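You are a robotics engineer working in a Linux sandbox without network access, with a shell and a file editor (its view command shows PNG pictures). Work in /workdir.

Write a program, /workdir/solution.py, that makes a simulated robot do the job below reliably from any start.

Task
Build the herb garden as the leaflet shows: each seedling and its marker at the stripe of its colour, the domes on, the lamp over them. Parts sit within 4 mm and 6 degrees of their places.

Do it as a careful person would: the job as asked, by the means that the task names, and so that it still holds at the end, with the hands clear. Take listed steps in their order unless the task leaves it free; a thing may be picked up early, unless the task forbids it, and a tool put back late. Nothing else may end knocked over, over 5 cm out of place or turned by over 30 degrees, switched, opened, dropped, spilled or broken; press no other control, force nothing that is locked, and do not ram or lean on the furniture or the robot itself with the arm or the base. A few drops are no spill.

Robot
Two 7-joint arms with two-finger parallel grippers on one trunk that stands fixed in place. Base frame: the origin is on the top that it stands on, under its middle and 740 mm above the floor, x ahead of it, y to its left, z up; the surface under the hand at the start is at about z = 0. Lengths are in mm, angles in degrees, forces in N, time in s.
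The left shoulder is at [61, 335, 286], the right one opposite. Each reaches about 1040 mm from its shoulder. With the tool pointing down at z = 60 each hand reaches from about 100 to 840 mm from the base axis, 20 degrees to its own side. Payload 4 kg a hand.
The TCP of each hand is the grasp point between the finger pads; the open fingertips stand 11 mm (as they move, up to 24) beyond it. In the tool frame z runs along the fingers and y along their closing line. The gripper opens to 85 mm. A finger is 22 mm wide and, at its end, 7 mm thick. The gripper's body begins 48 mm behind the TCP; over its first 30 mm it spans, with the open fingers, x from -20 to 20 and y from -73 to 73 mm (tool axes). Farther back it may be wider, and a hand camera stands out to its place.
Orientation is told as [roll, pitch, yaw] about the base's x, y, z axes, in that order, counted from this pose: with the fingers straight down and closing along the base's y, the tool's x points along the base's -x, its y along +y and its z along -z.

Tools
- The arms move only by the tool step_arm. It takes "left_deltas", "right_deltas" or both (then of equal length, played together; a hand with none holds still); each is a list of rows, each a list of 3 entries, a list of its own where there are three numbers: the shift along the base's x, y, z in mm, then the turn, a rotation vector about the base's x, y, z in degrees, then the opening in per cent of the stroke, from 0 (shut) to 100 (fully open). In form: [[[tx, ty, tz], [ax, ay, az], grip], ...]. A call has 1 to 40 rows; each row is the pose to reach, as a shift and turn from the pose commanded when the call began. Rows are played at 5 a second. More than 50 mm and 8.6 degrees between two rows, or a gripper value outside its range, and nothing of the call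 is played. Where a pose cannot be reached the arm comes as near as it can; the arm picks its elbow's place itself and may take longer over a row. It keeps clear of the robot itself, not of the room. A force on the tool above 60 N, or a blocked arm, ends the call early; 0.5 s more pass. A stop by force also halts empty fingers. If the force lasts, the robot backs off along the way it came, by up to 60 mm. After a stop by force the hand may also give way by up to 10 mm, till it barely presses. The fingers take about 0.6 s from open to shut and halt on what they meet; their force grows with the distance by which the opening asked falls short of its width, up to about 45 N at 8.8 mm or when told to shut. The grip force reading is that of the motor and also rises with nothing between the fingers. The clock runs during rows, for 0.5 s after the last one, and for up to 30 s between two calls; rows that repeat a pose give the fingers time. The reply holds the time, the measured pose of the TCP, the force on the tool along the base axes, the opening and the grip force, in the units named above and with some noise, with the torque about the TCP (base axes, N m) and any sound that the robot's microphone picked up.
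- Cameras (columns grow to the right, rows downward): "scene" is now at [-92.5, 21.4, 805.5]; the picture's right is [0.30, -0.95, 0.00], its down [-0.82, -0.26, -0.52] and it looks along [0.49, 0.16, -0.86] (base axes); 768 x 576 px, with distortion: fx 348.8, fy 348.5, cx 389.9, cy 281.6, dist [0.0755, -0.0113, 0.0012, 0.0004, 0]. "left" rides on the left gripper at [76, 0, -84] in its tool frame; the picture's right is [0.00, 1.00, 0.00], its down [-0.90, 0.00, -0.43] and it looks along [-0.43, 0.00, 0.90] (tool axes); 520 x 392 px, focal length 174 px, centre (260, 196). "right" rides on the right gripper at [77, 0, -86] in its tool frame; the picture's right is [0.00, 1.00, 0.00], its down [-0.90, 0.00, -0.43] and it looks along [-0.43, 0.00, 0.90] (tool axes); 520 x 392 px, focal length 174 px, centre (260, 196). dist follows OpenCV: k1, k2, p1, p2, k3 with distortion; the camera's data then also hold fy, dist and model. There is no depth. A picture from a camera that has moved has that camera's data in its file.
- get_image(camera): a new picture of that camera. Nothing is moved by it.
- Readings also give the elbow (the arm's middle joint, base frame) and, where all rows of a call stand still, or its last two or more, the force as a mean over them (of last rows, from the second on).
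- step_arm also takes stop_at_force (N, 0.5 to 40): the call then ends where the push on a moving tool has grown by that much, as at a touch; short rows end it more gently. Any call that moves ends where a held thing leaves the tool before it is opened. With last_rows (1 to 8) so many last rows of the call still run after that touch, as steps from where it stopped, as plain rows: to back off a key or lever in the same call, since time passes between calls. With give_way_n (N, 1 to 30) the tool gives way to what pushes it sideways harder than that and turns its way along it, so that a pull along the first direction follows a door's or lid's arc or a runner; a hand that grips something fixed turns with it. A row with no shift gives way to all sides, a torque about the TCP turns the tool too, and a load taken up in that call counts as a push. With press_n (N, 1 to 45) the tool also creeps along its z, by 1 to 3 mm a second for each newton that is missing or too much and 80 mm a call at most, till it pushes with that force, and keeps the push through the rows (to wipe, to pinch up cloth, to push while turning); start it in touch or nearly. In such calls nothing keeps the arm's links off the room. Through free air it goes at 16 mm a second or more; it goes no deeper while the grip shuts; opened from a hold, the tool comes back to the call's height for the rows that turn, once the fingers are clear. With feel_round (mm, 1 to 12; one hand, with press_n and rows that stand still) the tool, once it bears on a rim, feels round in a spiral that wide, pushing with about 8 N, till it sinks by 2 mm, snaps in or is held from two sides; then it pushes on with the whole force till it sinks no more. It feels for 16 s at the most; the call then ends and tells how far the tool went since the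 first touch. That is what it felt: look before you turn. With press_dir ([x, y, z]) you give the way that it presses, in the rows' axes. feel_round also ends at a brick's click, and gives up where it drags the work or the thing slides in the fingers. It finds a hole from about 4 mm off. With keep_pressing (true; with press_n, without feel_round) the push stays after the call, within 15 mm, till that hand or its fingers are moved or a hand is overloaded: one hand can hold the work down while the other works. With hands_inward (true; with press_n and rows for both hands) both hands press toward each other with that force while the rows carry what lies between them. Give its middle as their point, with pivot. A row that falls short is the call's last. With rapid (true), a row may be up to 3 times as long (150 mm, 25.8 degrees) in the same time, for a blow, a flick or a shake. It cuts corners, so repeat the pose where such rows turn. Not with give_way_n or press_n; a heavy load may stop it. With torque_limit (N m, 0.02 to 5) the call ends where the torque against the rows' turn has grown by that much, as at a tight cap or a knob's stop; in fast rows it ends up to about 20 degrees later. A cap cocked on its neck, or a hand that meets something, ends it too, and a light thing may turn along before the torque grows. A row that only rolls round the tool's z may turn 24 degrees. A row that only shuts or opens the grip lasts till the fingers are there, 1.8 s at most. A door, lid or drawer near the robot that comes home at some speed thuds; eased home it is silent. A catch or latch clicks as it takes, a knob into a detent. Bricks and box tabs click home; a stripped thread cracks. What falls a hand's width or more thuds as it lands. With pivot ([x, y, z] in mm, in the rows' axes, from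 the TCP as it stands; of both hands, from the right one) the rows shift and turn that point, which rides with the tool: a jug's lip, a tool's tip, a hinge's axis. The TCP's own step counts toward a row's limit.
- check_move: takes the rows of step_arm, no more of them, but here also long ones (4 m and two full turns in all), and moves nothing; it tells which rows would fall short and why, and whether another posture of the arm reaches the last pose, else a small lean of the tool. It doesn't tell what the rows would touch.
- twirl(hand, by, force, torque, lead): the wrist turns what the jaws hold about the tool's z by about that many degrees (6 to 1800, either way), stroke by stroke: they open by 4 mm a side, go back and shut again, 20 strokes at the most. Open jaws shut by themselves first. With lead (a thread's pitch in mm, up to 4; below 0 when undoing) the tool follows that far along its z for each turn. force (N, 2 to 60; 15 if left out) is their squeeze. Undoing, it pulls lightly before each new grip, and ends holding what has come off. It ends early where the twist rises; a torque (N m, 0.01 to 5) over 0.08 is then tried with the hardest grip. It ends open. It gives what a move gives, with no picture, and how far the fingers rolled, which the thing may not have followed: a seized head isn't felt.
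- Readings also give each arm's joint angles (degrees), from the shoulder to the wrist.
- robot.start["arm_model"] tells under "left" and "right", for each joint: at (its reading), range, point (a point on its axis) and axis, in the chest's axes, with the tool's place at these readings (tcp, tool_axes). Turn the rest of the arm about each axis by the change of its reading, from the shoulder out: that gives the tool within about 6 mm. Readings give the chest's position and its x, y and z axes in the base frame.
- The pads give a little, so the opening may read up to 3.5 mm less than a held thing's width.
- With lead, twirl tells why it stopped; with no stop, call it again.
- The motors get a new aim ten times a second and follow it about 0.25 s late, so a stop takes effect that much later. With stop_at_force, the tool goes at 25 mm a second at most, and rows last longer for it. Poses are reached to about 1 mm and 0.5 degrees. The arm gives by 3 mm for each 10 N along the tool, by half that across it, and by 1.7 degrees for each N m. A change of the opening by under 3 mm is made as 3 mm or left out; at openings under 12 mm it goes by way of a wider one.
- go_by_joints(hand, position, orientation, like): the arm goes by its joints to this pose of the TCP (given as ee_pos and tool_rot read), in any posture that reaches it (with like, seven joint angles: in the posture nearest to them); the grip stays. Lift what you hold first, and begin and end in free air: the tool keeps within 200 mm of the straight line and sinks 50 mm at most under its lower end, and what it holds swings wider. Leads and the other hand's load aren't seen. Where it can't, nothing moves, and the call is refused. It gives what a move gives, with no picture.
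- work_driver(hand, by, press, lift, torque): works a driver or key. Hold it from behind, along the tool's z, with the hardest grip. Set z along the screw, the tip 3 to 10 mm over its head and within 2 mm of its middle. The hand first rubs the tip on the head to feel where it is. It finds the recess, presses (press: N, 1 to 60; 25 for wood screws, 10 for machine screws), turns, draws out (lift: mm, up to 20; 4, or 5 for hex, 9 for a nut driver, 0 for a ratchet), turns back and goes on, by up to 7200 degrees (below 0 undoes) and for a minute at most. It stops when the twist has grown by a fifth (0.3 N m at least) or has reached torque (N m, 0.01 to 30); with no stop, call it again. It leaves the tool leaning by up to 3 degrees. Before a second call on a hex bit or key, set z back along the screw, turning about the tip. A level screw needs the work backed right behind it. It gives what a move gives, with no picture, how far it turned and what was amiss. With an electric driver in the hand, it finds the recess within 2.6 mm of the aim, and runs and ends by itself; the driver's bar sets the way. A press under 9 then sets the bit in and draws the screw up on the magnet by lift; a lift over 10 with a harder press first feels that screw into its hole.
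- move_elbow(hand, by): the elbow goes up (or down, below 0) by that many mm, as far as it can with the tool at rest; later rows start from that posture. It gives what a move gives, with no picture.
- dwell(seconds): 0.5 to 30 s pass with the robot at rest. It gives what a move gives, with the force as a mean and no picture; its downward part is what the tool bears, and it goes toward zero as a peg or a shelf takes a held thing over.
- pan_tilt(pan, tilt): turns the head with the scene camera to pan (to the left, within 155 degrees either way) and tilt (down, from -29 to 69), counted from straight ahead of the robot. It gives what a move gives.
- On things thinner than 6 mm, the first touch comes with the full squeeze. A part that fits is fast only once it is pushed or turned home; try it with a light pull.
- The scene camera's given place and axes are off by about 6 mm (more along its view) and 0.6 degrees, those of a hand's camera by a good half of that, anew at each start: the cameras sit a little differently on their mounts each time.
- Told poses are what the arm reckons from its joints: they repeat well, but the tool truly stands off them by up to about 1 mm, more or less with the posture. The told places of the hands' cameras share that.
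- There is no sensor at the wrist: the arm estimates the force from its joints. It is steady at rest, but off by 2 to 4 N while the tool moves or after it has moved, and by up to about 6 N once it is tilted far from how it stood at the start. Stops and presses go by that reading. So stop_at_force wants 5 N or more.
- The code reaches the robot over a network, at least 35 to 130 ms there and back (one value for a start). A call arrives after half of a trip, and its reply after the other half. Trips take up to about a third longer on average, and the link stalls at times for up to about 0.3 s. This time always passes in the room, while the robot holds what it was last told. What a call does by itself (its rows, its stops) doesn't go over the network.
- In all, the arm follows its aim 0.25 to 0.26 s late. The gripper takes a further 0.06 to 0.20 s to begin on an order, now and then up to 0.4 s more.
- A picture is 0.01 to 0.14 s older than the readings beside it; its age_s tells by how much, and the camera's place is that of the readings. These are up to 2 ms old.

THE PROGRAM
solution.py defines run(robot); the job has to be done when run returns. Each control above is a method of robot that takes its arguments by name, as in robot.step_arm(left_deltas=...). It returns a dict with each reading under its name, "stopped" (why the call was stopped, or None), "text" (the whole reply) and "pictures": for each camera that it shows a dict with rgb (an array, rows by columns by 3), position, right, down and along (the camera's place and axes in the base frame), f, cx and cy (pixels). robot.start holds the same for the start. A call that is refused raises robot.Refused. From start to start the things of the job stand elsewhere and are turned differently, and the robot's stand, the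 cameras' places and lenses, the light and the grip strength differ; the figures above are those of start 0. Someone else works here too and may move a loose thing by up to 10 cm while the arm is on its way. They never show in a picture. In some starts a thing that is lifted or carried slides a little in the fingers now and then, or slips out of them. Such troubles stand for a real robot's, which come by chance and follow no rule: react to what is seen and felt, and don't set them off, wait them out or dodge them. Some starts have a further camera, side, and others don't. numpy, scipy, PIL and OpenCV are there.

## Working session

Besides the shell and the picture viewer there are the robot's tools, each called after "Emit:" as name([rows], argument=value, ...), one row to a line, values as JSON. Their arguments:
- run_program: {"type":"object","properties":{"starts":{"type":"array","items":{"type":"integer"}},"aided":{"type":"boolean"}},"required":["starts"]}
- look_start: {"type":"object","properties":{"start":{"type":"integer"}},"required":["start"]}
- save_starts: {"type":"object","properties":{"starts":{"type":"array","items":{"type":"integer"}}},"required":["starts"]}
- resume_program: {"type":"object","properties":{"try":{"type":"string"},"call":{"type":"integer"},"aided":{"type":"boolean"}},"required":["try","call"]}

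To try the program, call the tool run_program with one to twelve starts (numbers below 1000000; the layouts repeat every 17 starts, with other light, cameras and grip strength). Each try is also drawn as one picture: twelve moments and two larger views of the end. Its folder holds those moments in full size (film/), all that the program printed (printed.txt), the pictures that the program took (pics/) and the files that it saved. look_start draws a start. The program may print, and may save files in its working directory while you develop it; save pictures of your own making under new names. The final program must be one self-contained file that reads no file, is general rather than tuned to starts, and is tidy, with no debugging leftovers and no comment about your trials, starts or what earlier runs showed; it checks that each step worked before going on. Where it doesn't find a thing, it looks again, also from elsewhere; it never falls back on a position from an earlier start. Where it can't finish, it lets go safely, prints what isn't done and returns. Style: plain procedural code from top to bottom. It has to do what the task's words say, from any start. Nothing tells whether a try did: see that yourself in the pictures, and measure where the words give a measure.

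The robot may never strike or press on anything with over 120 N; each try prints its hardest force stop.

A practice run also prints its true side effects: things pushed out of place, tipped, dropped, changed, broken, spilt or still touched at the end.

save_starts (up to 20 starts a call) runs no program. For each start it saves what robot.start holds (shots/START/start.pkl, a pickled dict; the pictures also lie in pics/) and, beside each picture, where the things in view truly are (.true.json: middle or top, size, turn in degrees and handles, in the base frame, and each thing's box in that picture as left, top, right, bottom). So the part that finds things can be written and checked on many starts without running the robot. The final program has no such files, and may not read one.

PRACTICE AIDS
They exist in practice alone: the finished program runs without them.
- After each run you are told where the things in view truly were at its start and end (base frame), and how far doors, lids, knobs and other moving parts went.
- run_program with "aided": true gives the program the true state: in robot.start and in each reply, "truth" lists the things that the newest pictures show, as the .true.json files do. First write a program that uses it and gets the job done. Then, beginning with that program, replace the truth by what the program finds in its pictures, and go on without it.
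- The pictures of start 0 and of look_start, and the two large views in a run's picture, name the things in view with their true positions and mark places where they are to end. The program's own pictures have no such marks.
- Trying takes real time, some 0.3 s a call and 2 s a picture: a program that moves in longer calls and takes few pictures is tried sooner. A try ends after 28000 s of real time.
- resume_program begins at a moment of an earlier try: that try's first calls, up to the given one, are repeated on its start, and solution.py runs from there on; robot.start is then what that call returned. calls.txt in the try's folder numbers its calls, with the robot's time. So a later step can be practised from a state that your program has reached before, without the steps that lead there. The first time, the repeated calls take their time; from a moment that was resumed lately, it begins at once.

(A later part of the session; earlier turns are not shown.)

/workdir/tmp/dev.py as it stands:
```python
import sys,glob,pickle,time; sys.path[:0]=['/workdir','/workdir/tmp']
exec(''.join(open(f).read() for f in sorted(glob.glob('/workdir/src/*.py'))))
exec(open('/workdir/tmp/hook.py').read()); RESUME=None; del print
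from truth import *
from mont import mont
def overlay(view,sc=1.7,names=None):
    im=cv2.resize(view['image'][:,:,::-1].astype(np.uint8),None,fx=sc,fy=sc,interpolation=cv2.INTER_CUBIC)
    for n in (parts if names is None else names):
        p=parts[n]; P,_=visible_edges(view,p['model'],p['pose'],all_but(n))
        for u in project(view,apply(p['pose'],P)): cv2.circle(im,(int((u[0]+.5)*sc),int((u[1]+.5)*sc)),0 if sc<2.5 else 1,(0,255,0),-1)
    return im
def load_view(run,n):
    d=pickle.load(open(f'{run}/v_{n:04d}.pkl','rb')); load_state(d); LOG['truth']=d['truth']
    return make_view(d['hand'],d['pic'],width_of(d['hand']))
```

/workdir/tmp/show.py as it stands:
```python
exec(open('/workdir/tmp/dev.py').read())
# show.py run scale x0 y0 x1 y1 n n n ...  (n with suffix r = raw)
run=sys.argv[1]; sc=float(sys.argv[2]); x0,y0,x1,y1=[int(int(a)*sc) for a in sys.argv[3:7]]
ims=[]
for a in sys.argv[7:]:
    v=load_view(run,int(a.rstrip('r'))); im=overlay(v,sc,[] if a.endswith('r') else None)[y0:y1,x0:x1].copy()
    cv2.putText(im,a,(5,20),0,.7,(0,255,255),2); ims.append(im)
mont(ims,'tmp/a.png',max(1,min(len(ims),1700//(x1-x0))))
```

```bash
cd /workdir; grep -n "tank is not" -B32 -A12 runs/034_start257/log.txt | cut -c1-170; echo ------; grep -n "did not arrive" -B9 -A3 runs/034_start260/log.txt | cut -c1-330 | grep -v "rec "
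```

```text
100-== deck call 73 t 152 wall 363
101-    grasp deck c29 left [67, 283, 35, 29, 30, 0] at [40, -27, 35] w6+16 2.3s
102-  #74 step r t157 n10 [234.6, 88.8, 340.1] [0.1, 13.0, -36.5] F[-0.1, 1.8, -0.7] w16.8 f0.1 q[63, 18, 7, 80, -15, 82, 89] 
103-  #75 step r t159 n9 [416.3, -205.4, 339.4] [-0.2, 6.6, -93.7] F[2.2, 3.1, 0.8] w16.8 f0.0 q[38, 8, 28, 93, -10, 79, 78] 
104-  #76 step r t162 n9 [311.9, -474.8, 339.5] [0.0, 0.0, -149.9] F[-0.1, 2.1, 0.3] w16.8 f0.0 q[22, -6, 48, 104, 4, 80, 55] 
105-  #77 step l t164 n1 [245.9, 551.6, 340.0] [-0.1, -0.1, 169.9] F[0.9, -1.3, -0.1] w21.7 f0.1 q[12, -8, 56, 104, 7, 80, 52] 
106-  #78 go_b l t167 n0 [245.4, 551.4, 340.2] [-0.2, -0.2, 169.9] F[-0.5, -1.0, 0.1] w21.7 f0.1 q[-43, -3, 6, 103, 1, 80, 60] 
107-  #79 step l t170 n11 [147.5, 475.0, 339.4] [-0.1, -21.9, -112.0] F[-0.4, -0.1, 0.9] w21.7 f0.0 q[-51, -3, 11, 108, -2, 97, -6] 
108-  #80 step l t173 n10 [186.2, 437.3, 125.4] [-0.2, -30.1, -83.5] F[-0.3, -1.8, 0.9] w21.7 f0.0 q[-58, 21, 12, 134, -21, 55, -10] 
109-  #81 picture left
110-    rec deck sp0.8 m0.93 s0.93 n464 d[-0.4, 0.8, 0.3, -0.0, 0.1, 0.0]
111-    rec deck sp0.8 m0.93 s0.93 n464 d[-0.0, 0.0, 0.3, -0.0, 0.1, 0.0]
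112-  #82 step l t174 n1 [185.9, 438.3, 125.6] [-0.2, -30.0, -83.6] F[-0.1, -2.2, 0.8] w21.7 f0.1 q[-58, 21, 12, 134, -21, 55, -10] 
113-  #83 step l t178 n18 [186.6, 438.7, 38.3] [-0.2, -30.1, -83.6] F[-0.1, -0.8, 2.6] w21.7 f0.0 q[-62, 38, 7, 137, -30, 37, 2] 
114-  #84 picture left
115-    rec deck sp0.8 m0.96 s0.96 n415 d[0.4, -0.2, 0.0, -0.0, 0.1, -0.0]
116-  #85 step l t179 n2 [186.6, 438.8, 34.4] [-0.2, -30.0, -83.6] F[0.1, -0.6, 2.1] w21.7 f0.0 q[-62, 38, 7, 138, -31, 36, 3] 
117-  #86 step l t180 n2 [186.5, 438.8, 34.4] [-0.2, -30.0, -83.6] F[-0.1, -0.8, 2.0] w5.9 f29.5 q[-62, 38, 7, 138, -31, 36, 3] 
118-  #87 step l t182 n6 [186.4, 438.5, 95.2] [0.0, -30.0, -83.7] F[0.2, -1.6, -1.7] w5.9 f30.0 q[-59, 27, 12, 136, -24, 48, -5] 
119-  #88 step l t184 n10 [198.1, 363.6, 141.4] [0.1, -30.0, -135.1] F[0.1, 0.8, -1.9] w5.9 f29.3 q[-33, 19, -3, 132, -8, 58, -9] 
120-  #89 step l t187 n10 [188.2, 289.3, 141.2] [0.2, -30.1, 151.6] F[-1.1, 1.3, -2.0] w5.9 f29.1 q[2, 22, -27, 131, 10, 60, -9] 
121-  #90 step l t189 n10 [157.9, 198.8, 140.9] [0.1, -30.0, 78.2] F[0.5, 0.8, -1.3] w5.9 f29.2 q[41, 27, -46, 131, 28, 65, -7] 
122-  #91 picture left
123-    held deck [0.97, 0.97, 0.97] d[-0.6, 0.2, 0.6, -0.3, -0.0, 0.2]
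124-    rec tank sp0.8 m0.33 s0.33 n145 d[-1.2, 0.5, -0.1, 0.0, -0.0, -0.2]
125-    aside from [158. 199. 141.]
126-  #92 step l t191 n6 [236.7, 277.7, 156.2] [0.1, -29.9, 78.4] F[0.2, -2.0, -0.9] w5.9 f29.2 q[18, 18, -44, 136, 35, 62, 13] 
127-  #93 picture left
128-    held deck [0.97, 0.97, 0.97] d[-0.6, 0.3, 0.6, -0.3, -0.0, 0.1]
129-    rec tank sp0.8 m0.00 s0.00 n0 d[0.0, 0.0, 0.0, 0.0, 0.0, 0.0]
130-  #94 step l t193 n6 [157.6, 199.6, 140.7] [0.1, -29.9, 78.4] F[0.1, 0.2, 0.3] w5.9 f29.7 q[40, 27, -47, 131, 28, 65, -8] 
131-    aside seen False
132:deck: the tank is not where it was
133-  #95 step l t195 n6 [157.6, 199.2, 201.7] [0.1, -29.9, 78.4] F[0.4, -0.4, -1.8] w5.9 f29.0 q[34, 17, -51, 125, 21, 75, 3] 
134-  #96 step l t198 n9 [196.9, 322.7, 201.4] [-0.6, -29.9, 144.1] F[0.8, -1.0, -2.5] w5.9 f29.2 q[-2, 11, -26, 128, 11, 72, 5] 
135-  #97 step l t201 n8 [174.5, 380.5, 137.5] [-0.6, -29.9, -179.8] F[-1.4, -0.2, -0.8] w5.9 f28.9 q[-20, 19, -12, 135, 10, 57, 0] 
136-  #98 picture left
137-    held deck [0.95, 0.95, 0.95] d[-0.6, 0.2, 0.7, -0.4, -0.0, 0.2]
138-  #99 step l t202 n1 [174.4, 379.4, 127.9] [-0.6, -30.0, -179.8] F[-1.0, -0.2, 0.0] w5.9 f29.6 q[-20, 20, -12, 135, 10, 55, -1] 
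139-  #100 step l t206 n18 [174.2, 380.1, 41.1] [-0.6, -29.9, -179.7] F[-1.0, -1.0, -1.0] w5.9 f29.3 q[-16, 37, -7, 139, 16, 35, -7] 
140-  #101 picture left
141-    held deck [0.97, 0.97, 0.97] d[-0.6, 0.1, 0.7, -0.4, -0.0, 0.2]
142-  #102 step l t207 n2 [174.6, 380.0, 37.3] [-0.6, -29.9, -179.8] F[-0.8, -0.1, -0.8] w5.9 f29.2 q[-16, 38, -7, 139, 17, 34, -8] 
143-  #103 step l t208 n5 [173.9, 379.9, 34.5] [-0.5, -30.0, -179.8] F[-0.7, -0.1, 1.4] w5.9 f28.9 q[-16, 39, -7, 139, 17, 33, -8] stopped in row 4 (left hand): the force
144-  #104 picture left
------
210-  #143 picture right
213-== pot 3 call 143 t 265 wall 587
214-    grasp pot 3 c22 right [-61, 284, 65, 20, 45, 0] at [5, -9, 65] w47+16 0.3s
215-  #144 step r t270 n10 [287.9, -131.3, 385.0] [-0.2, -10.0, 165.7] F[-0.1, 1.2, 1.4] w63.2 f0.0 q[60, 2, 28, 91, -8, 94, -46] 
216-  #145 step r t273 n9 [114.8, -419.1, 384.5] [-0.2, -38.8, 143.7] F[-0.4, 0.8, -0.6] w63.2 f0.2 q[32, -9, 68, 108, 7, 114, -2] 
217-  #146 step r t277 n9 [31.9, -434.4, 382.1] [-0.4, -44.4, 138.6] F[-0.5, 1.0, -1.0] w63.2 f0.0 q[-56, -2, 6, 111, 15, 113, 21] stopped in row 5 (right hand): the arm was blocked (arm near the robot's body); the commanded pose is now the 
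218-  #147 step r t282 n22 [235.9, -29.7, 139.8] [-0.1, -0.7, 173.1] F[-1.1, 0.5, -0.6] w63.2 f0.0 q[27, 25, -42, 118, 23, 45, -90] 
219:pot 3: the right hand did not arrive: stopped in row 5 (right hand): the arm was blocked (arm near the robot's body); the commanded pose is now the measured one
220-  #148 step r t284 n6 [236.5, -29.3, 199.9] [-0.3, -0.6, 173.0] F[-1.0, -0.7, -0.7] w63.2 f0.1 q[22, 19, -47, 112, 16, 56, -84] 
221-    grasp pot 3 c27 right [-61, 284, 65, 20, 45, 0] at [5, -9, 65] w47+16 1.8s
222-  #149 step r t288 n9 [292.5, -170.6, 374.8] [-0.5, -13.3, 163.2] F[-1.5, 1.0, 0.4] w63.2 f0.1 q[-8, 4, -35, 92, -7, 94, -43] 
223-  #150 step r t290 n9 [74.1, -429.3, 375.5] [-0.1, -41.7, 141.0] F[-0.5, -0.6, 0.1] w63.2 f0.0 q[-47, -2, 6, 110, 10, 112, 14] 
224-  #151 step r t292 n8 [35.9, -434.3, 374.7] [-0.1, -44.6, 138.4] F[-2.3, 0.6, -0.2] w63.2 f0.0 q[-51, -2, 10, 112, 15, 112, 19] stopped in row 3 (right hand): the arm was blocked (arm near the robot's body); the commanded pose is now the 
225-  #152 step r t296 n20 [235.1, -29.2, 200.0] [-0.1, -0.7, 173.1] F[-0.3, 0.5, -1.1] w63.2 f0.0 q[25, 18, -43, 112, 14, 55, -82] 
226:pot 3: the right hand did not arrive: stopped in row 3 (right hand): the arm was blocked (arm near the robot's body); the commanded pose is now the measured one
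227-  #153 step r t298 n6 [235.5, -29.4, 260.0] [-0.3, -0.5, 173.0] F[-0.6, -0.6, -0.6] w63.2 f0.1 q[22, 13, -45, 105, 9, 66, -76] 
228-    grasp pot 3 c32 right [-61, 284, 65, 20, 45, 0] at [5, -9, 65] w47+16 2.5s
229-  #154 step r t304 n9 [289.5, -209.1, 365.2] [-0.3, -16.5, 160.6] F[-0.8, -0.2, -0.4] w63.2 f0.1 q[-8, 3, -25, 96, -9, 95, -36] 
230-  #155 step r t307 n8 [74.8, -430.2, 364.4] [0.2, -41.5, 140.9] F[-0.2, 2.0, -0.3] w63.2 f0.1 q[-42, -1, 10, 112, 10, 110, 14] 
231-  #156 step r t308 n8 [71.7, -430.5, 364.6] [0.1, -41.9, 140.6] F[0.4, 2.2, -0.6] w63.2 f0.1 q[-43, -1, 11, 112, 10, 110, 14] stopped in row 2 (right hand): the arm was blocked (arm near the robot's body); the commanded pose is now the 
232-  #157 step r t313 n18 [235.5, -28.4, 259.7] [-0.4, -0.5, 173.0] F[-0.3, -0.7, -0.1] w63.2 f0.0 q[24, 12, -42, 105, 8, 66, -76] 
233:pot 3: the right hand did not arrive: stopped in row 2 (right hand): the arm was blocked (arm near the robot's body); the commanded pose is now the measured one
234-  #158 step r t315 n6 [234.9, -28.9, 320.3] [-0.4, -0.5, 173.0] F[0.8, 0.5, -0.6] w63.2 f0.1 q[22, 9, -42, 97, 6, 76, -73] 
235-    grasp pot 3 c37 right [-61, 284, 65, 20, 45, 0] at [5, -9, 65] w47+16 6.4s
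236-  #159 step r t323 n10 [188.5, -378.7, 320.8] [-0.1, -32.4, 148.5] F[-0.7, 1.7, -0.8] w63.2 f0.2 q[-30, 2, -4, 111, -2, 99, -4] 
```

```bash
cd /workdir; cat src/d_motion.py src/e_survey.py
```

```text
# ---------------------------------------------------------------- where the parts are

def relocate(name, T):
    """Give a part a new pose; whatever sits on it goes along."""
    change = T @ inverse(parts[name]["pose"])
    for other, part in parts.items():
        if part["on"] == name:
            relocate(other, change @ part["pose"])
    parts[name]["pose"] = T


def root(name):
    """The lowest part of the stack that a part belongs to."""
    return root(parts[name]["on"]) if parts[name]["on"] in parts else name


def load(hand):
    return next((name for name, part in parts.items() if part["on"] == hand), None)


def held(hand):
    """The pose of a hand's load in its tool frame."""
    return inverse(state["tool"][hand]) @ parts[load(hand)]["pose"]


# ---------------------------------------------------------------- room round the arms

def partner(hand):
    return HANDS[1 - HANDS.index(hand)]


def room(points, names):
    """How far each point is from the table, the walls, the clutter and those of these parts that rest."""
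    distance = np.minimum(points[:, 2], clutter_distance(points))
    x, y, z = np.ascontiguousarray(points.T)
    for part in (parts[name] for name in names if parts[name]["on"] not in HANDS):
        corners = apply(part["pose"], corners_of(part["model"]))
        low, high = corners.min(0) - 45, corners.max(0) + 45
        close = np.flatnonzero((x > low[0]) & (x < high[0]) & (y > low[1]) & (y < high[1]) & (z < high[2]))
        local = apply(inverse(part["pose"]), points[close])
        for piece in solids(part["model"]) if len(close) else ():
            gaps = (piece["planes"][:, :3] @ local.T + piece["planes"][:, 3:]).max(0)
            distance[close] = np.minimum(distance[close], gaps)
    return np.minimum(distance, -off_table(points, walls=True))


def arm_points(hand, T):
    """Points along the upper arm, the forearm and the hand, ending at the camera."""
    joints = [SHOULDER[hand], *posture(hand, T)[1:], T[..., :3, 3] - 30 * T[..., :3, 2]]
    links = [a + share * (b - a) for a, b in zip(joints, joints[1:]) for share in (0.25, 0.5, 0.75, 1.)]
    return np.stack(links + [T[..., :3, :] @ [60., 0., -110., 1.]], -2)


@functools.cache
def hand_points(width):
    """Points on the hand in the tool frame, and the room that each of them needs."""
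    pads, links = finger_spans(width)
    groups = [(skin(pads, 8), 0.), (skin(links, 14), 3.), (skin(HAND_BODY, 20), 9.)]
    return np.vstack([np.c_[points, np.full(len(points), need)] for points, need in groups])


def margins(hand, poses, width, cargo=(), obstacles=parts, other=None):
    """For each tool pose, the room to spare at many points of the hand, its cargo and the arm.

    other: the pose of the other tool, if that is not at rest.
    """
    other = state["rest"][partner(hand)] if other is None else other
    points = np.vstack([hand_points(width), np.pad(np.reshape(cargo, (-1, 3)), ((0, 0), (0, 1)))])
    spare = room(np.vstack([apply(T, points[:, :3]) for T in poses]), obstacles).reshape(len(poses), -1) - points[:, 3]
    arms, shoulder = arm_points(hand, np.array(poses))[:, 3:].reshape(-1, 3), SHOULDER[partner(hand)]
    rival = np.vstack([arm_points(partner(hand), other), shoulder, shoulder - [0., 0., 100.]])
    around = np.minimum(clutter_distance(arms), -off_table(arms, walls=True)).reshape(len(poses), -1)[:, :7] - 65
    apart = np.minimum(norm(arms[:, None] - rival).min(1) - 140, norm(arms[:, :2]) - 85).reshape(len(poses), -1)
    return np.hstack([spare, around, apart])


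def choose_rest(hand):
    """Give an arm the free resting pose that lies farthest out on its own side."""
    for azimuth in range(50, -1, -5):
        state["rest"][hand] = from_polar(hand, [SIDE[hand] * azimuth, 290., 340., SIDE[hand] * -60., 0., 0.])
        if margins(hand, [state["rest"][hand]], STROKE).min() > 10:
            return


def cargo_points(name):
    """Points on the edges of a part, in its own frame."""
    return np.vstack([piece["corners"] if piece["edges"] is None else piece["edges"][:, :3]
                      for piece in parts[name]["model"]])


# ---------------------------------------------------------------- moving

RADII = ((0, 999), (300, 400), (480, 999), (0, 240))    # bounds on the wrist's radius round the shoulder


def take_readings(reply):
    """Note where the tools are. The aim, from which rows count, is drawn toward the measured pose."""
    state["reply"] = reply
    for hand in HANDS:
        T = pose(*reply[hand + "_ee_pos"], *reply[hand + "_tool_rot"][::-1]) @ TOLD_DOWN
        if load(hand):
            relocate(load(hand), T @ held(hand))
        error = difference(state["aim"].get(hand, T), T)
        state["tool"][hand], state["aim"][hand] = T, displaced(T, -0.7 * error * (norm(error) < 2.))


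def width_of(hand):
    return state["reply"][hand + "_grip_width"]


def holds(hand, force=1.3):
    return state["reply"][hand + "_gripper_force"] > force and width_of(hand) > 1.5


def mark_lost(name):
    parts[name].update(on=None, lost=True)


def follow(hand, poses, **options):
    """Lead the tool through these poses; returns why it was stopped, if it was."""
    while poses:
        steps = [difference(state["aim"][hand], T).tolist() for T in poses[:40]]
        rows, done = [[step[:3], step[3:], state["grip"][hand]] for step in steps], len(steps)
        state["aim"][hand] = poses[done - 1]
        take_readings(state["robot"].step_arm(**{hand + "_deltas": rows}, **options))
        stopped = state["reply"]["stopped"]
        if load(hand) and not holds(hand):
            mark_lost(load(hand))
            raise RuntimeError("it has slipped out of the fingers")
        if stopped and "left the tool" not in stopped:
            return stopped
        if stopped:     # the fingers still hold what they should
            done = 1 + np.argmin([norm(difference(state["tool"][hand], T)) for T in poses[:done]])
        poses = poses[done:]
    return None


def spaced(path, step, turn):
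    """Poses along a path from 0 to 1, at most step and turn apart."""
    fine = [path(u) for u in np.linspace(0., 1., 9)]
    gaps = np.array([difference(A, B) for A, B in zip(fine, fine[1:])])
    count = int(8 * max(norm(gaps[:, :3]).max() / step, norm(gaps[:, 3:]).max() / turn)) + 1
    return [path(k / count) for k in range(1, count + 1)]


def line(A, B, step):
    return spaced(lambda u: displaced(A, u * difference(A, B)), step, min(step, 7.))


def slide(hand, goal, step=30., **options):
    return follow(hand, line(state["aim"][hand], goal, step), **options)


def creep(hand, goal, step=5., force=10.):
    """Go straight to a pose slowly, stopping at a touch."""
    return slide(hand, goal, step, stop_at_force=force)


def set_grip(hand, width):
    state["grip"][hand] = float(np.clip(100 * width / STROKE, 0., 100.))
    follow(hand, [state["aim"][hand]] * 2)


def routes(hand, start, goal, width=STROKE, cargo=(), obstacles=parts, other=None):
    """Free ways between two poses, each roomier than the last: up, round the shoulder and down."""
    given = margins(hand, [start, goal], width, cargo, obstacles, other).min(0) - 3
    a, b, most = to_polar(hand, start), to_polar(hand, goal), 0.
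    for height, radii in itertools.product(np.arange(max(a[2], b[2]), 520., 35.), RADII):
        reach = np.sqrt(715 ** 2 - (height + 24) ** 2)
        vias = [np.r_[p[0], min(np.clip(p[1], *radii), reach), height, p[3:]] for p in (a, b)]
        poses = []
        for p, q in zip([a] + vias, vias + [b]):
            if norm(q - p) > 0.5:
                poses += spaced(lambda u: from_polar(hand, p + u * (q - p)), 36. if len(cargo) else 44., 7.5)
                poses.append(poses[-1])
        poses = poses[:-1] or [goal]
        if strain(hand, np.array(poses)).max() < 100 + strain(hand, start):
            spare = margins(hand, poses, width, cargo, obstacles, other).min(0)
            tightest = spare[spare < given].min(initial=20.)
            if tightest > most + 2:
                most = tightest
                yield poses
            if most >= 18:
                return


def cargo_of(hand):
    """Points on a hand's load in its tool frame."""
    return apply(held(hand), cargo_points(load(hand))) if load(hand) else ()


def way_to(hand, goal):
    """The best route of a hand as it now stands, with its load; None if there is none."""
    width = width_of(hand) if load(hand) else state["grip"][hand] * STROKE / 100
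    other = state["tool"][partner(hand)]
    return [None, *routes(hand, state["tool"][hand], goal, width, cargo_of(hand), parts, other)][-1]


def go_by_joints(hand, goal):
    orientation = Rotation.from_matrix((goal @ TOLD_DOWN)[:3, :3]).as_euler("xyz", degrees=True)
    take_readings(state["robot"].go_by_joints(hand=hand, position=goal[:3, 3].tolist(),
                                              orientation=orientation.tolist(), like=posture(hand, goal)[0].tolist()))


def elbow_astray(hand, inward, outward):
    """Whether the elbow has wandered from the top of its circle by more than this."""
    drift = np.array(state["reply"][hand + "_elbow"]) - posture(hand, state["tool"][hand])[1]
    return norm(drift) > inward or drift[1] * SIDE[hand] > outward


def retrace(hand, poses):
    """Go back along a route from its pose that lies nearest to the tool."""
    reached = np.argmin([norm(difference(state["tool"][hand], T)) for T in poses])
    follow(hand, line(state["aim"][hand], poses[reached], 20.) + poses[:reached][::-1])


def go(hand, goal):
    """Follow a free route in short stretches, so that the elbow cannot swing out toward a wall unnoticed."""
    wound_up = rests(hand) and abs(state["reply"][hand + "_joint angles"][2]) > 55
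    if (wound_up or elbow_astray(hand, 100., 45.)) and not load(hand) and rests(partner(hand)):
        high = raised(state["tool"][hand], max(0., 280. - state["tool"][hand][2, 3]))
        if strain(hand, high) < 100 and margins(hand, [high], STROKE).min() > 40:
            slide(hand, high, 44.)
            go_by_joints(hand, high)
    poses = way_to(hand, goal)
    if poses is None and goal is not state["rest"][hand]:
        retire(hand)
        poses = way_to(hand, goal)
    if poses is None:
        raise RuntimeError(f"no free way for the {hand} hand")
    start = state["aim"][hand]
    for stretch in np.array_split(poses, 1 + len(poses) // 11):
        stopped = follow(hand, list(stretch))
        if stopped or norm(difference(state["tool"][hand], stretch[-1])[:3]) > 10:
            retrace(hand, [start] + poses)
            raise RuntimeError(f"the {hand} hand did not arrive: {stopped or 'it is held up'}")
        if elbow_astray(hand, 170., 70.):
            take_readings(state["robot"].move_elbow(hand=hand, by=150.))


def rests(hand):
    return norm(difference(state["tool"][hand], state["rest"][hand])) < 15


def retire(hand):
    if not rests(hand):
        go(hand, state["rest"][hand])


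def travel(hand, goal):
    """Take a hand through free air to a pose, once the other one is at rest."""
    retire(partner(hand))
    go(hand, goal)


def snapshot(hand):
    """Take a picture. Where the tool is told to be from its camera is averaged over all pictures."""
    picture = state["robot"].get_image(camera=hand)["pictures"][hand]
    state["offsets"][hand].append(inverse(told_camera(picture)) @ state["tool"][hand])
    last = state["offsets"][hand][-1]
    state["tool_in_camera"][hand] = displaced(last, np.median([difference(last, T) for T in state["offsets"][hand]], 0))
    view = make_view(hand, picture, width_of(hand))
    carve(view)
    return view


# ---------------------------------------------------------------- looking round

def look_at(point, distance, hands=HANDS, earlier=()):
    """Take a picture of a point from a free place with a clear sight of it, and from another side than before."""
    options = []
    for hand, heading, lean in itertools.product(hands, range(0, 360, 20), (-15., 0., 15.)):
        turned = pose(yaw=heading, pitch=lean) @ CAMERA_AHEAD
        eye = turned @ inverse(state["tool_in_camera"][hand])
        sight = eye[:3, :3] @ [0., -0.1, 1.]
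        barred = max(0., 25. - room(point - np.outer([100., 125., 150.], sight), parts).min())
        likeness = sum(max(0., 1 - norm(difference(view["tool"], turned)[3:]) / 100) ** 2 for view in earlier)
        for farther in (0., 50., 110.):
            T = displaced(turned, point - eye[:3, 3] - (distance + farther) * sight)
            away = difference(state["tool"][hand], T)
            cost = strain(hand, T) + farther + 0.01 * norm(away[:3]) + 0.02 * norm(away[3:]) + 0.1 * abs(lean)
            options.append((cost + 4 * barred + 25 * likeness, hand, T))
    for _, hand, T in sorted(options, key=rating):
        if strain(hand, T) < 60 and margins(hand, [T], STROKE).min() > 25 and any(routes(hand, state["rest"][hand], T)):
            state["grip"][hand] = 100.
            travel(hand, T)
            return snapshot(hand)
    return None


def hiding_places(near):
    """Points of the table to look at: unexplained low things first, then a grid, the nearest first."""
    clutter_distance(np.zeros((1, 3)))
    heights = (state["clutter"] < 0).sum(2)
    labels, count = ndimage.label(heights > 0)
    lumps = [GRID_CORNER[:2] + CELL * np.argwhere(labels == i).mean(0) for i in range(1, count + 1)
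             if heights[labels == i].max() * CELL < 150]
    grid = np.array(list(itertools.product(np.arange(80., 800., 220.), np.arange(-880., 900., 220.))))
    spots = sorted(grid[off_table(grid) < 0], key=lambda spot: norm(spot - near[:2]))
    return [np.r_[spot, 30.] for spot in lumps + spots]


def missing():
    return [name for kind in WANTED for name in names_of(kind) if name not in parts]


def survey_from_above():
    """Bring both arms into their upright posture and picture the table from above."""
    for hand in sorted(HANDS, key=lambda hand: SIDE[hand] * state["tool"][hand][1, 3]):
        state["rest"][hand] = from_polar(hand, [0., 330., 330., -SIDE[hand] * 100., 0., 0.])
        go_by_joints(hand, state["rest"][hand])
    views = [snapshot(hand) for hand in HANDS]
    for hand in HANDS:
        travel(hand, from_polar(hand, [-SIDE[hand] * 40., 400., 340., 0., 0., 0.]))
        views.append(snapshot(hand))
        for y in (60., 280., 500., 720.):
            row = (pose(x, SIDE[hand] * y, 355.) @ CAMERA_AHEAD for x in np.arange(640., 380., -20.))
            lookout = next((T for T in row if strain(hand, T) < 6 and margins(hand, [T], STROKE).min() > 25), None)
            if lookout is not None and way_to(hand, lookout):
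                travel(hand, lookout)
                views.append(snapshot(hand))
        state["rest"][hand] = from_polar(hand, [0., 330., 340., 0., 0., 0.])
        retire(hand)
        views.append(snapshot(hand))
    return views


def read_colours(views, name, patches):
    """The herb whose colour each of three patches on a part has; by hue, purple < red < yellow."""
    for attempt in range(5):
        hues = [[], [], []]
        for view, (i, patch) in itertools.product(views, enumerate(patches)):
            area = paint(view, [patch], parts[name]["pose"], np.zeros(view["clear"].shape, np.uint8)) > 0
            hue, strength, _ = cv2.cvtColor(view["image"], cv2.COLOR_RGB2HSV)[area & view["clear"]].T
            hues[i] += list(wrap(hue[strength > 0.25]))
        if min(map(len, hues)) > 30:
            middles = [np.median(hue) for hue in hues]
            if np.diff(np.sort(middles)).min() > 12:
                return [("thyme", "basil", "chives")[rank] for rank in np.argsort(np.argsort(middles))]
        view = look_at(apply(parts[name]["pose"], patches[1]["middle"]), 260., earlier=views[len(views) - attempt:])
        views += [view] if view else []
    raise RuntimeError(f"the colours on the {name} cannot be read")


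def survey():
    """Find every part, calibrate the cameras and read the colours; returns the herbs in the deck's order."""
    views = survey_from_above()
    take_stock(views)
    adjust(views, 2.)
    for view in views:
        carve(view)
    for hand in HANDS:
        choose_rest(hand)
    for spot in hiding_places(np.array([300., 0.])):
        view = missing() and look_at(spot, 330.)
        if view:
            views.append(view)
            take_stock(views)
    if missing():
        raise RuntimeError("not found: " + ", ".join(missing()))
    for hand in HANDS:
        close = []
        for distance in (250., 230., 250.):
            view = look_at(apply(parts["tank"]["pose"], [0., 0., 40.]), distance, [hand], close)
            close += [view] if view else []
        views += close
    calibrate(views)
    state["calibrated"] = True
    stripes = [box((x - 17, x + 17), (STRIPE_Y - 5, STRIPE_Y + 5), (5, 6)) for x in STATIONS]
    herbs = read_colours(views, "deck", stripes)
    markers = read_colours(views, "full rack", MODELS["full rack"][2:])
    rack = parts.pop("full rack")["pose"]
    parts["rack"] = dict(model=MODELS["rack"], pose=rack, on=None)
    contents = [(herb + " marker", pose(x, 0., 8.)) for herb, x in zip(markers, RACK_SLOTS)]
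    for name, place in contents + [("post", pose(RACK_POST, 0., 6.))]:
        parts[name] = dict(model=MODELS[name], pose=rack @ place, on="rack")
    return herbs
```

```bash
cd /workdir; ls runs/034_start252/s_*; grep -n "mounts" runs/034_start252/log.txt | cut -c1-900; sed -n 249,275p runs/034_start252/log.txt | cut -c1-170; cat tmp/hook.py | head -80; python3 tmp/show.py runs/034_start252 1.6 0 0 520 392 153 155 172 172r
```

```text
runs/034_start252/s_basil_marker.pkl
runs/034_start252/s_basil_seedling.pkl
runs/034_start252/s_chives_marker.pkl
runs/034_start252/s_chives_seedling.pkl
runs/034_start252/s_deck.pkl
runs/034_start252/s_dome_1.pkl
runs/034_start252/s_dome_2.pkl
runs/034_start252/s_dome_3.pkl
runs/034_start252/s_float.pkl
runs/034_start252/s_lamp.pkl
runs/034_start252/s_post.pkl
runs/034_start252/s_pot_1.pkl
runs/034_start252/s_pot_2.pkl
runs/034_start252/s_pot_3.pkl
runs/034_start252/s_thyme_marker.pkl
runs/034_start252/s_thyme_seedling.pkl
49:    mounts [[2.21, 0.18, -0.15, -0.54, -0.18, 0.14], [-3.0, 2.18, 6.7, 0.28, -0.46, -0.18]] {'robot': ([0.0, 0.0], 0.0, 0), 'tank': ([279.7, -133.8], -89.4, 16), 'deck': ([264.3, 179.1], -89.6, 16), 'full rack': ([419.2, 217.5], -105.2, 14), 'lamp': ([418.3, -74.6], -92.1, 15), 'pot 1': ([79.0, -184.9], -5.8, 13), 'pot 2': ([100.2, -41.5], -5.3, 11), 'pot 3': ([627.2, -464.0], -19.7, 6), 'dome 1': ([424.9, -275.6], 6.5, 11), 'dome 2': ([456.8, -377.5], -62.9, 8), 'dome 3': ([372.8, -563.5], 64.1, 7), 'float': ([87.6, 177.2], -22.7, 8), 'basil seedling': ([237.1, -380.6], 16.8, 14), 'thyme seedling': ([308.0, -419.9], -11.3, 11), 'chives seedling': ([320.6, -347.9], 6.8, 13)}
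  #172 picture left
    rec pot 3 sp0.8 m0.70 s0.90 n144 d[0.8, 1.1, -0.0, -0.0, 0.0, 0.0]
    rec pot 3 sp3.0 m0.70 s0.90 n144 d[0.8, 1.1, -0.0, -0.0, -0.0, -0.0]
    rec pot 3 sp0.8 m0.70 s0.90 n144 d[0.0, 0.0, -0.0, -0.0, -0.0, -0.0]
    rec pot 3 sp3.0 m0.70 s0.90 n144 d[0.0, 0.0, -0.0, -0.0, -0.0, -0.0]
  #173 step l t350 n1 [617.4, -453.7, 124.9] [-0.4, 51.6, 134.7] F[1.9, 1.6, 0.6] w63.3 f0.1 q[61, 79, 20, 20, -6, 32, -17] 
  #174 step l t352 n12 [618.1, -454.4, 67.9] [0.2, 51.8, 135.1] F[1.4, 1.0, 0.2] w63.3 f0.0 q[61, 84, 20, 20, -5, 27, -19] 
  #175 picture left
    rec pot 3 sp0.8 m0.81 s0.90 n144 d[-0.2, -0.9, 1.2, -0.0, -0.0, 0.0]
    rec pot 3 sp3.0 m0.79 s0.90 n144 d[-0.2, -0.8, 1.8, -0.0, -0.0, -0.0]
  #176 step l t354 n1 [617.7, -456.2, 66.0] [0.3, 51.8, 135.2] F[1.7, 1.0, 0.5] w63.3 f0.0 q[61, 84, 20, 19, -5, 27, -19] 
  #177 step l t355 n2 [617.6, -455.8, 66.3] [0.2, 51.9, 135.1] F[1.8, 1.4, 1.9] w44.4 f16.9 q[61, 84, 20, 20, -5, 27, -19] 
  #178 step l t357 n6 [617.3, -455.2, 124.9] [0.3, 51.6, 135.2] F[0.6, 0.7, -1.2] w44.4 f17.0 q[60, 79, 19, 20, -5, 32, -17] 
  #179 step l t360 n9 [495.0, -402.3, 166.9] [-0.1, 51.6, 99.1] F[0.8, -0.5, -2.2] w44.4 f16.4 q[38, 62, -33, 60, -1, 17, 39] 
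  #180 step l t363 n9 [301.2, -204.7, 167.7] [-0.3, 52.1, 45.5] F[0.7, -2.1, -1.8] w44.4 f16.9 q[10, 67, -66, 83, 7, 48, 81] 
  #181 move l t366 n0 [301.4, -204.9, 167.5] [-0.2, 52.0, 45.6] F[0.7, -1.4, -3.7] w44.4 f16.3 q[33, 49, -14, 84, -49, 61, 121] 
  #182 picture left
    held pot 3 [0.91, 0.91, 0.92] d[0.3, 0.9, 0.3, -0.1, 0.8, -0.0]
    rec deck sp0.8 m1.00 s1.00 n17 d[-0.0, 0.5, -0.0, 0.0, -0.0, -0.1]
    aside from [ 301. -205.  168.]
  #183 step l t368 n6 [380.0, -127.0, 183.3] [-0.2, 51.9, 45.7] F[0.5, -1.1, -2.4] w44.4 f16.3 q[24, 49, -12, 79, -44, 72, 124] 
  #184 picture left
    held pot 3 [0.91, 0.93, 0.92] d[0.1, 0.9, 0.4, -0.1, 0.7, -0.1]
    rec deck sp0.8 m0.93 s0.93 n293 d[0.3, 0.4, -0.4, 0.0, -0.0, 0.2]
  #185 step l t370 n6 [301.4, -205.1, 168.7] [0.0, 52.0, 45.7] F[0.9, -0.5, -2.4] w44.4 f16.9 q[33, 49, -14, 83, -49, 62, 121] 
    aside seen True
  #186 step l t371 n1 [302.2, -205.1, 158.8] [-0.1, 51.3, 45.6] F[0.1, -0.6, -2.7] w44.4 f16.8 q[34, 50, -14, 84, -49, 60, 122] 


# ======== development hook
import pickle, time, base64, zlib, traceback
import builtins
def print(*a):
    with open('log.txt', 'a') as f: builtins.print(*a, file=f)
    t = str(a[0])
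    if not t.startswith((' ', '==')) or t.startswith('== end'): builtins.print(' '.join(map(str, a))[-260:])
LOG = dict(calls=0, t0=time.time(), pics=0, truth=None)
def snap_state():
    return dict(state={k: (np.packbits(v) if k in ('free', 'bare') else v) for k, v in state.items() if k not in ('robot', 'clutter', 'reply')},
                reply={k: v for k, v in state['reply'].items() if k not in ('pictures', 'truth')},
                parts={n: {k: v for k, v in p.items() if k not in ('sightings', 'model')} for n, p in parts.items()})
def load_state(d):
    state.update({k: (np.unpackbits(v)[:len(GRID)].astype(bool) if k in ('free', 'bare') else v) for k, v in d['state'].items()}, clutter=None, reply=d['reply'])
    parts.clear()
    for n, p in d['parts'].items(): parts[n] = dict(p, model=MODELS[n.rstrip(' 123')])
class Spy:
    def __init__(s, robot): s.r = robot; s.start = robot.start; s.Refused = robot.Refused
    def __getattr__(s, m):
        def f(**k):
            r = getattr(s.r, m)(**k); LOG['calls'] += 1
            if m == 'get_image':
                LOG['pic'] = r['pictures'][k['camera']]; LOG['truth'] = r.get('truth')
                pickle.dump(dict(snap_state(), hand=k['camera'], pic=LOG['pic'], truth=LOG['truth']), open(f"v_{LOG['calls']:04d}.pkl", 'wb'))
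                print(f"  #{LOG['calls']} picture {k['camera']}")
            elif m != 'check_move':
                h = k.get('hand') or ('left' if 'left_deltas' in k else 'right')
                print(f"  #{LOG['calls']} {m[:4]} {h[0]} t{r['t']:.0f} n{len(k.get(h + '_deltas', []))} {r[h + '_ee_pos']} {r[h + '_tool_rot']} F{r[h + '_wrist_force']} w{r[h + '_grip_width']} f{r[h + '_gripper_force']} q{np.round(r[h + '_joint angles']).astype(int).tolist()} {(r['stopped'] or '')[:110]}")
            return r
        return f
def logged(fn, show):
    def g(*a, **k):
        t = time.time(); r = fn(*a, **k); show(r, time.time() - t, *a, **k); return r
    return g
def _rec(r, dt, view, name, spread):
    d = difference(parts[name]['pose'], r['pose'])
    print(f"    rec {name} sp{spread[0]} m{r['merit']:.2f} s{r['support']:.2f} n{r['count']:.0f} d{d.round(1).tolist()}")
recognise = logged(recognise, _rec)
def measure_load(view, f=measure_load):
    h = view['hand']; n = load(h); a = parts[n]['hold']; sup = []
    def spy(*k, f=fit):
        r = f(*k); sup.append(round(r['support'], 2)); return r
    g = globals(); keep = g['fit']; g['fit'] = spy
    try: return f(view)
    finally: g['fit'] = keep; print(f"    held {n} {np.array(sup).tolist()} d{difference(a, held(h)).round(1).tolist()}" + (' SLID' if parts[n]['hold'] is not a else ''))
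def plan_move(name, host, seat, f=plan_move):
    t = time.time(); r = h, g, w, gap, stop, via = f(name, host, seat); t -= time.time(); c = choose_grasp(name, parts[name]['pose'], parts[stop]['pose'] @ via, {}); t += time.time()
    print(f"    grasp {name} c{c[0]:.0f} {h} {to_polar(h, parts[name]['pose'] @ g).round().astype(int).tolist()} at {g[:3, 3].round().astype(int).tolist()} w{w:.0f}+{gap:.0f} {time.time() - t:.1f}s" + ('' if via is seat else f" VIA {stop} {via[:3, 3].round().tolist()} {bearing(via[:, 0]):.0f} tilt {tilt(via):.0f}"))
    return r
def plan_pinch(name, goal, f=plan_pinch):
    t = time.time(); r = f(name, goal)
    if r is None: print(f'    grasp {name} no pinch'); return r
    c, h, g, w, gap = r
    print(f"    grasp {name} PINCH c{c:.0f} {h} {to_polar(h, parts[name]['pose'] @ g).round().astype(int).tolist()} at {g[:3, 3].round().astype(int).tolist()} w{w:.0f}+{gap:.0f} {time.time() - t:.1f}s"); return r
def plan_drag(name, f=plan_drag):
    t = time.time(); r = f(name)
    print(f"    grasp {name} DRAG", r and f"{r[0]} {to_polar(r[0], r[1]).round().astype(int).tolist()} by {r[2].round().tolist()} lean {180 - tilt(r[1]):.0f}", f"{time.time() - t:.1f}s"); return r
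def plan_meeting(name, giver, pinch, span, goal, f=plan_meeting):
    t = time.time(); r = f(name, giver, pinch, span, goal)
    if r is None or not load(giver): return r
    c, offer, g, w, gap = r; T = offer @ held(giver) @ g
    print(f"    grasp {load(giver)} MEET c{c:.0f} at {offer[:3, 3].round().astype(int).tolist()} leans {180 - tilt(offer):.0f} {180 - tilt(T):.0f} own {180 - tilt(g):.0f} q {posture(giver, offer)[0][4:].round().astype(int).tolist()} {posture(partner(giver), T)[0][4:].round().astype(int).tolist()} w{w:.0f}+{gap:.0f} {time.time() - t:.1f}s"); return r
def press_down(hand, host, seat, f=press_down):
    r = f(hand, host, seat); print('   depth 0', difference(parts[host]['pose'] @ seat, parts[load(hand)]['pose']).round(1), r); return r
def look_past(view, host, f=look_past):
    print('    aside from', state['tool'][view['hand']][:3, 3].round()); r = f(view, host); print('    aside seen', r); return r
def inspect(steps, f=inspect):
    print('== inspect call', LOG['calls']); r = f(steps); RESUME and RESUME['done'].clear(); return r
calibrate = logged(calibrate, lambda r, dt, v: print('    mounts', [difference(np.eye(4), state['mount'][h]).round(2).tolist() for h in HANDS], {n: (p['pose'][:2, 3].round(1).tolist(), round(float(bearing(p['pose'][:, 0])), 1), len(p.get('sightings', []))) for n, p in parts.items()}))
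_install, _run, _survey = install, run, survey
def install(name, host, seat):
    if RESUME and name in RESUME['done']: return True
    print(f"== {name} call {LOG['calls']} t {state['reply']['t']:.0f} wall {time.time() - LOG['t0']:.0f}")
    pickle.dump(dict(snap_state(), done=list(LOG['done']), herbs=LOG['herbs'], calls=LOG['calls']), open(f"s_{name.replace(' ', '_')}.pkl", 'wb'))
    ok = _install(name, host, seat); LOG['done'].append(name)
    return ok
def survey():
    if RESUME:
```

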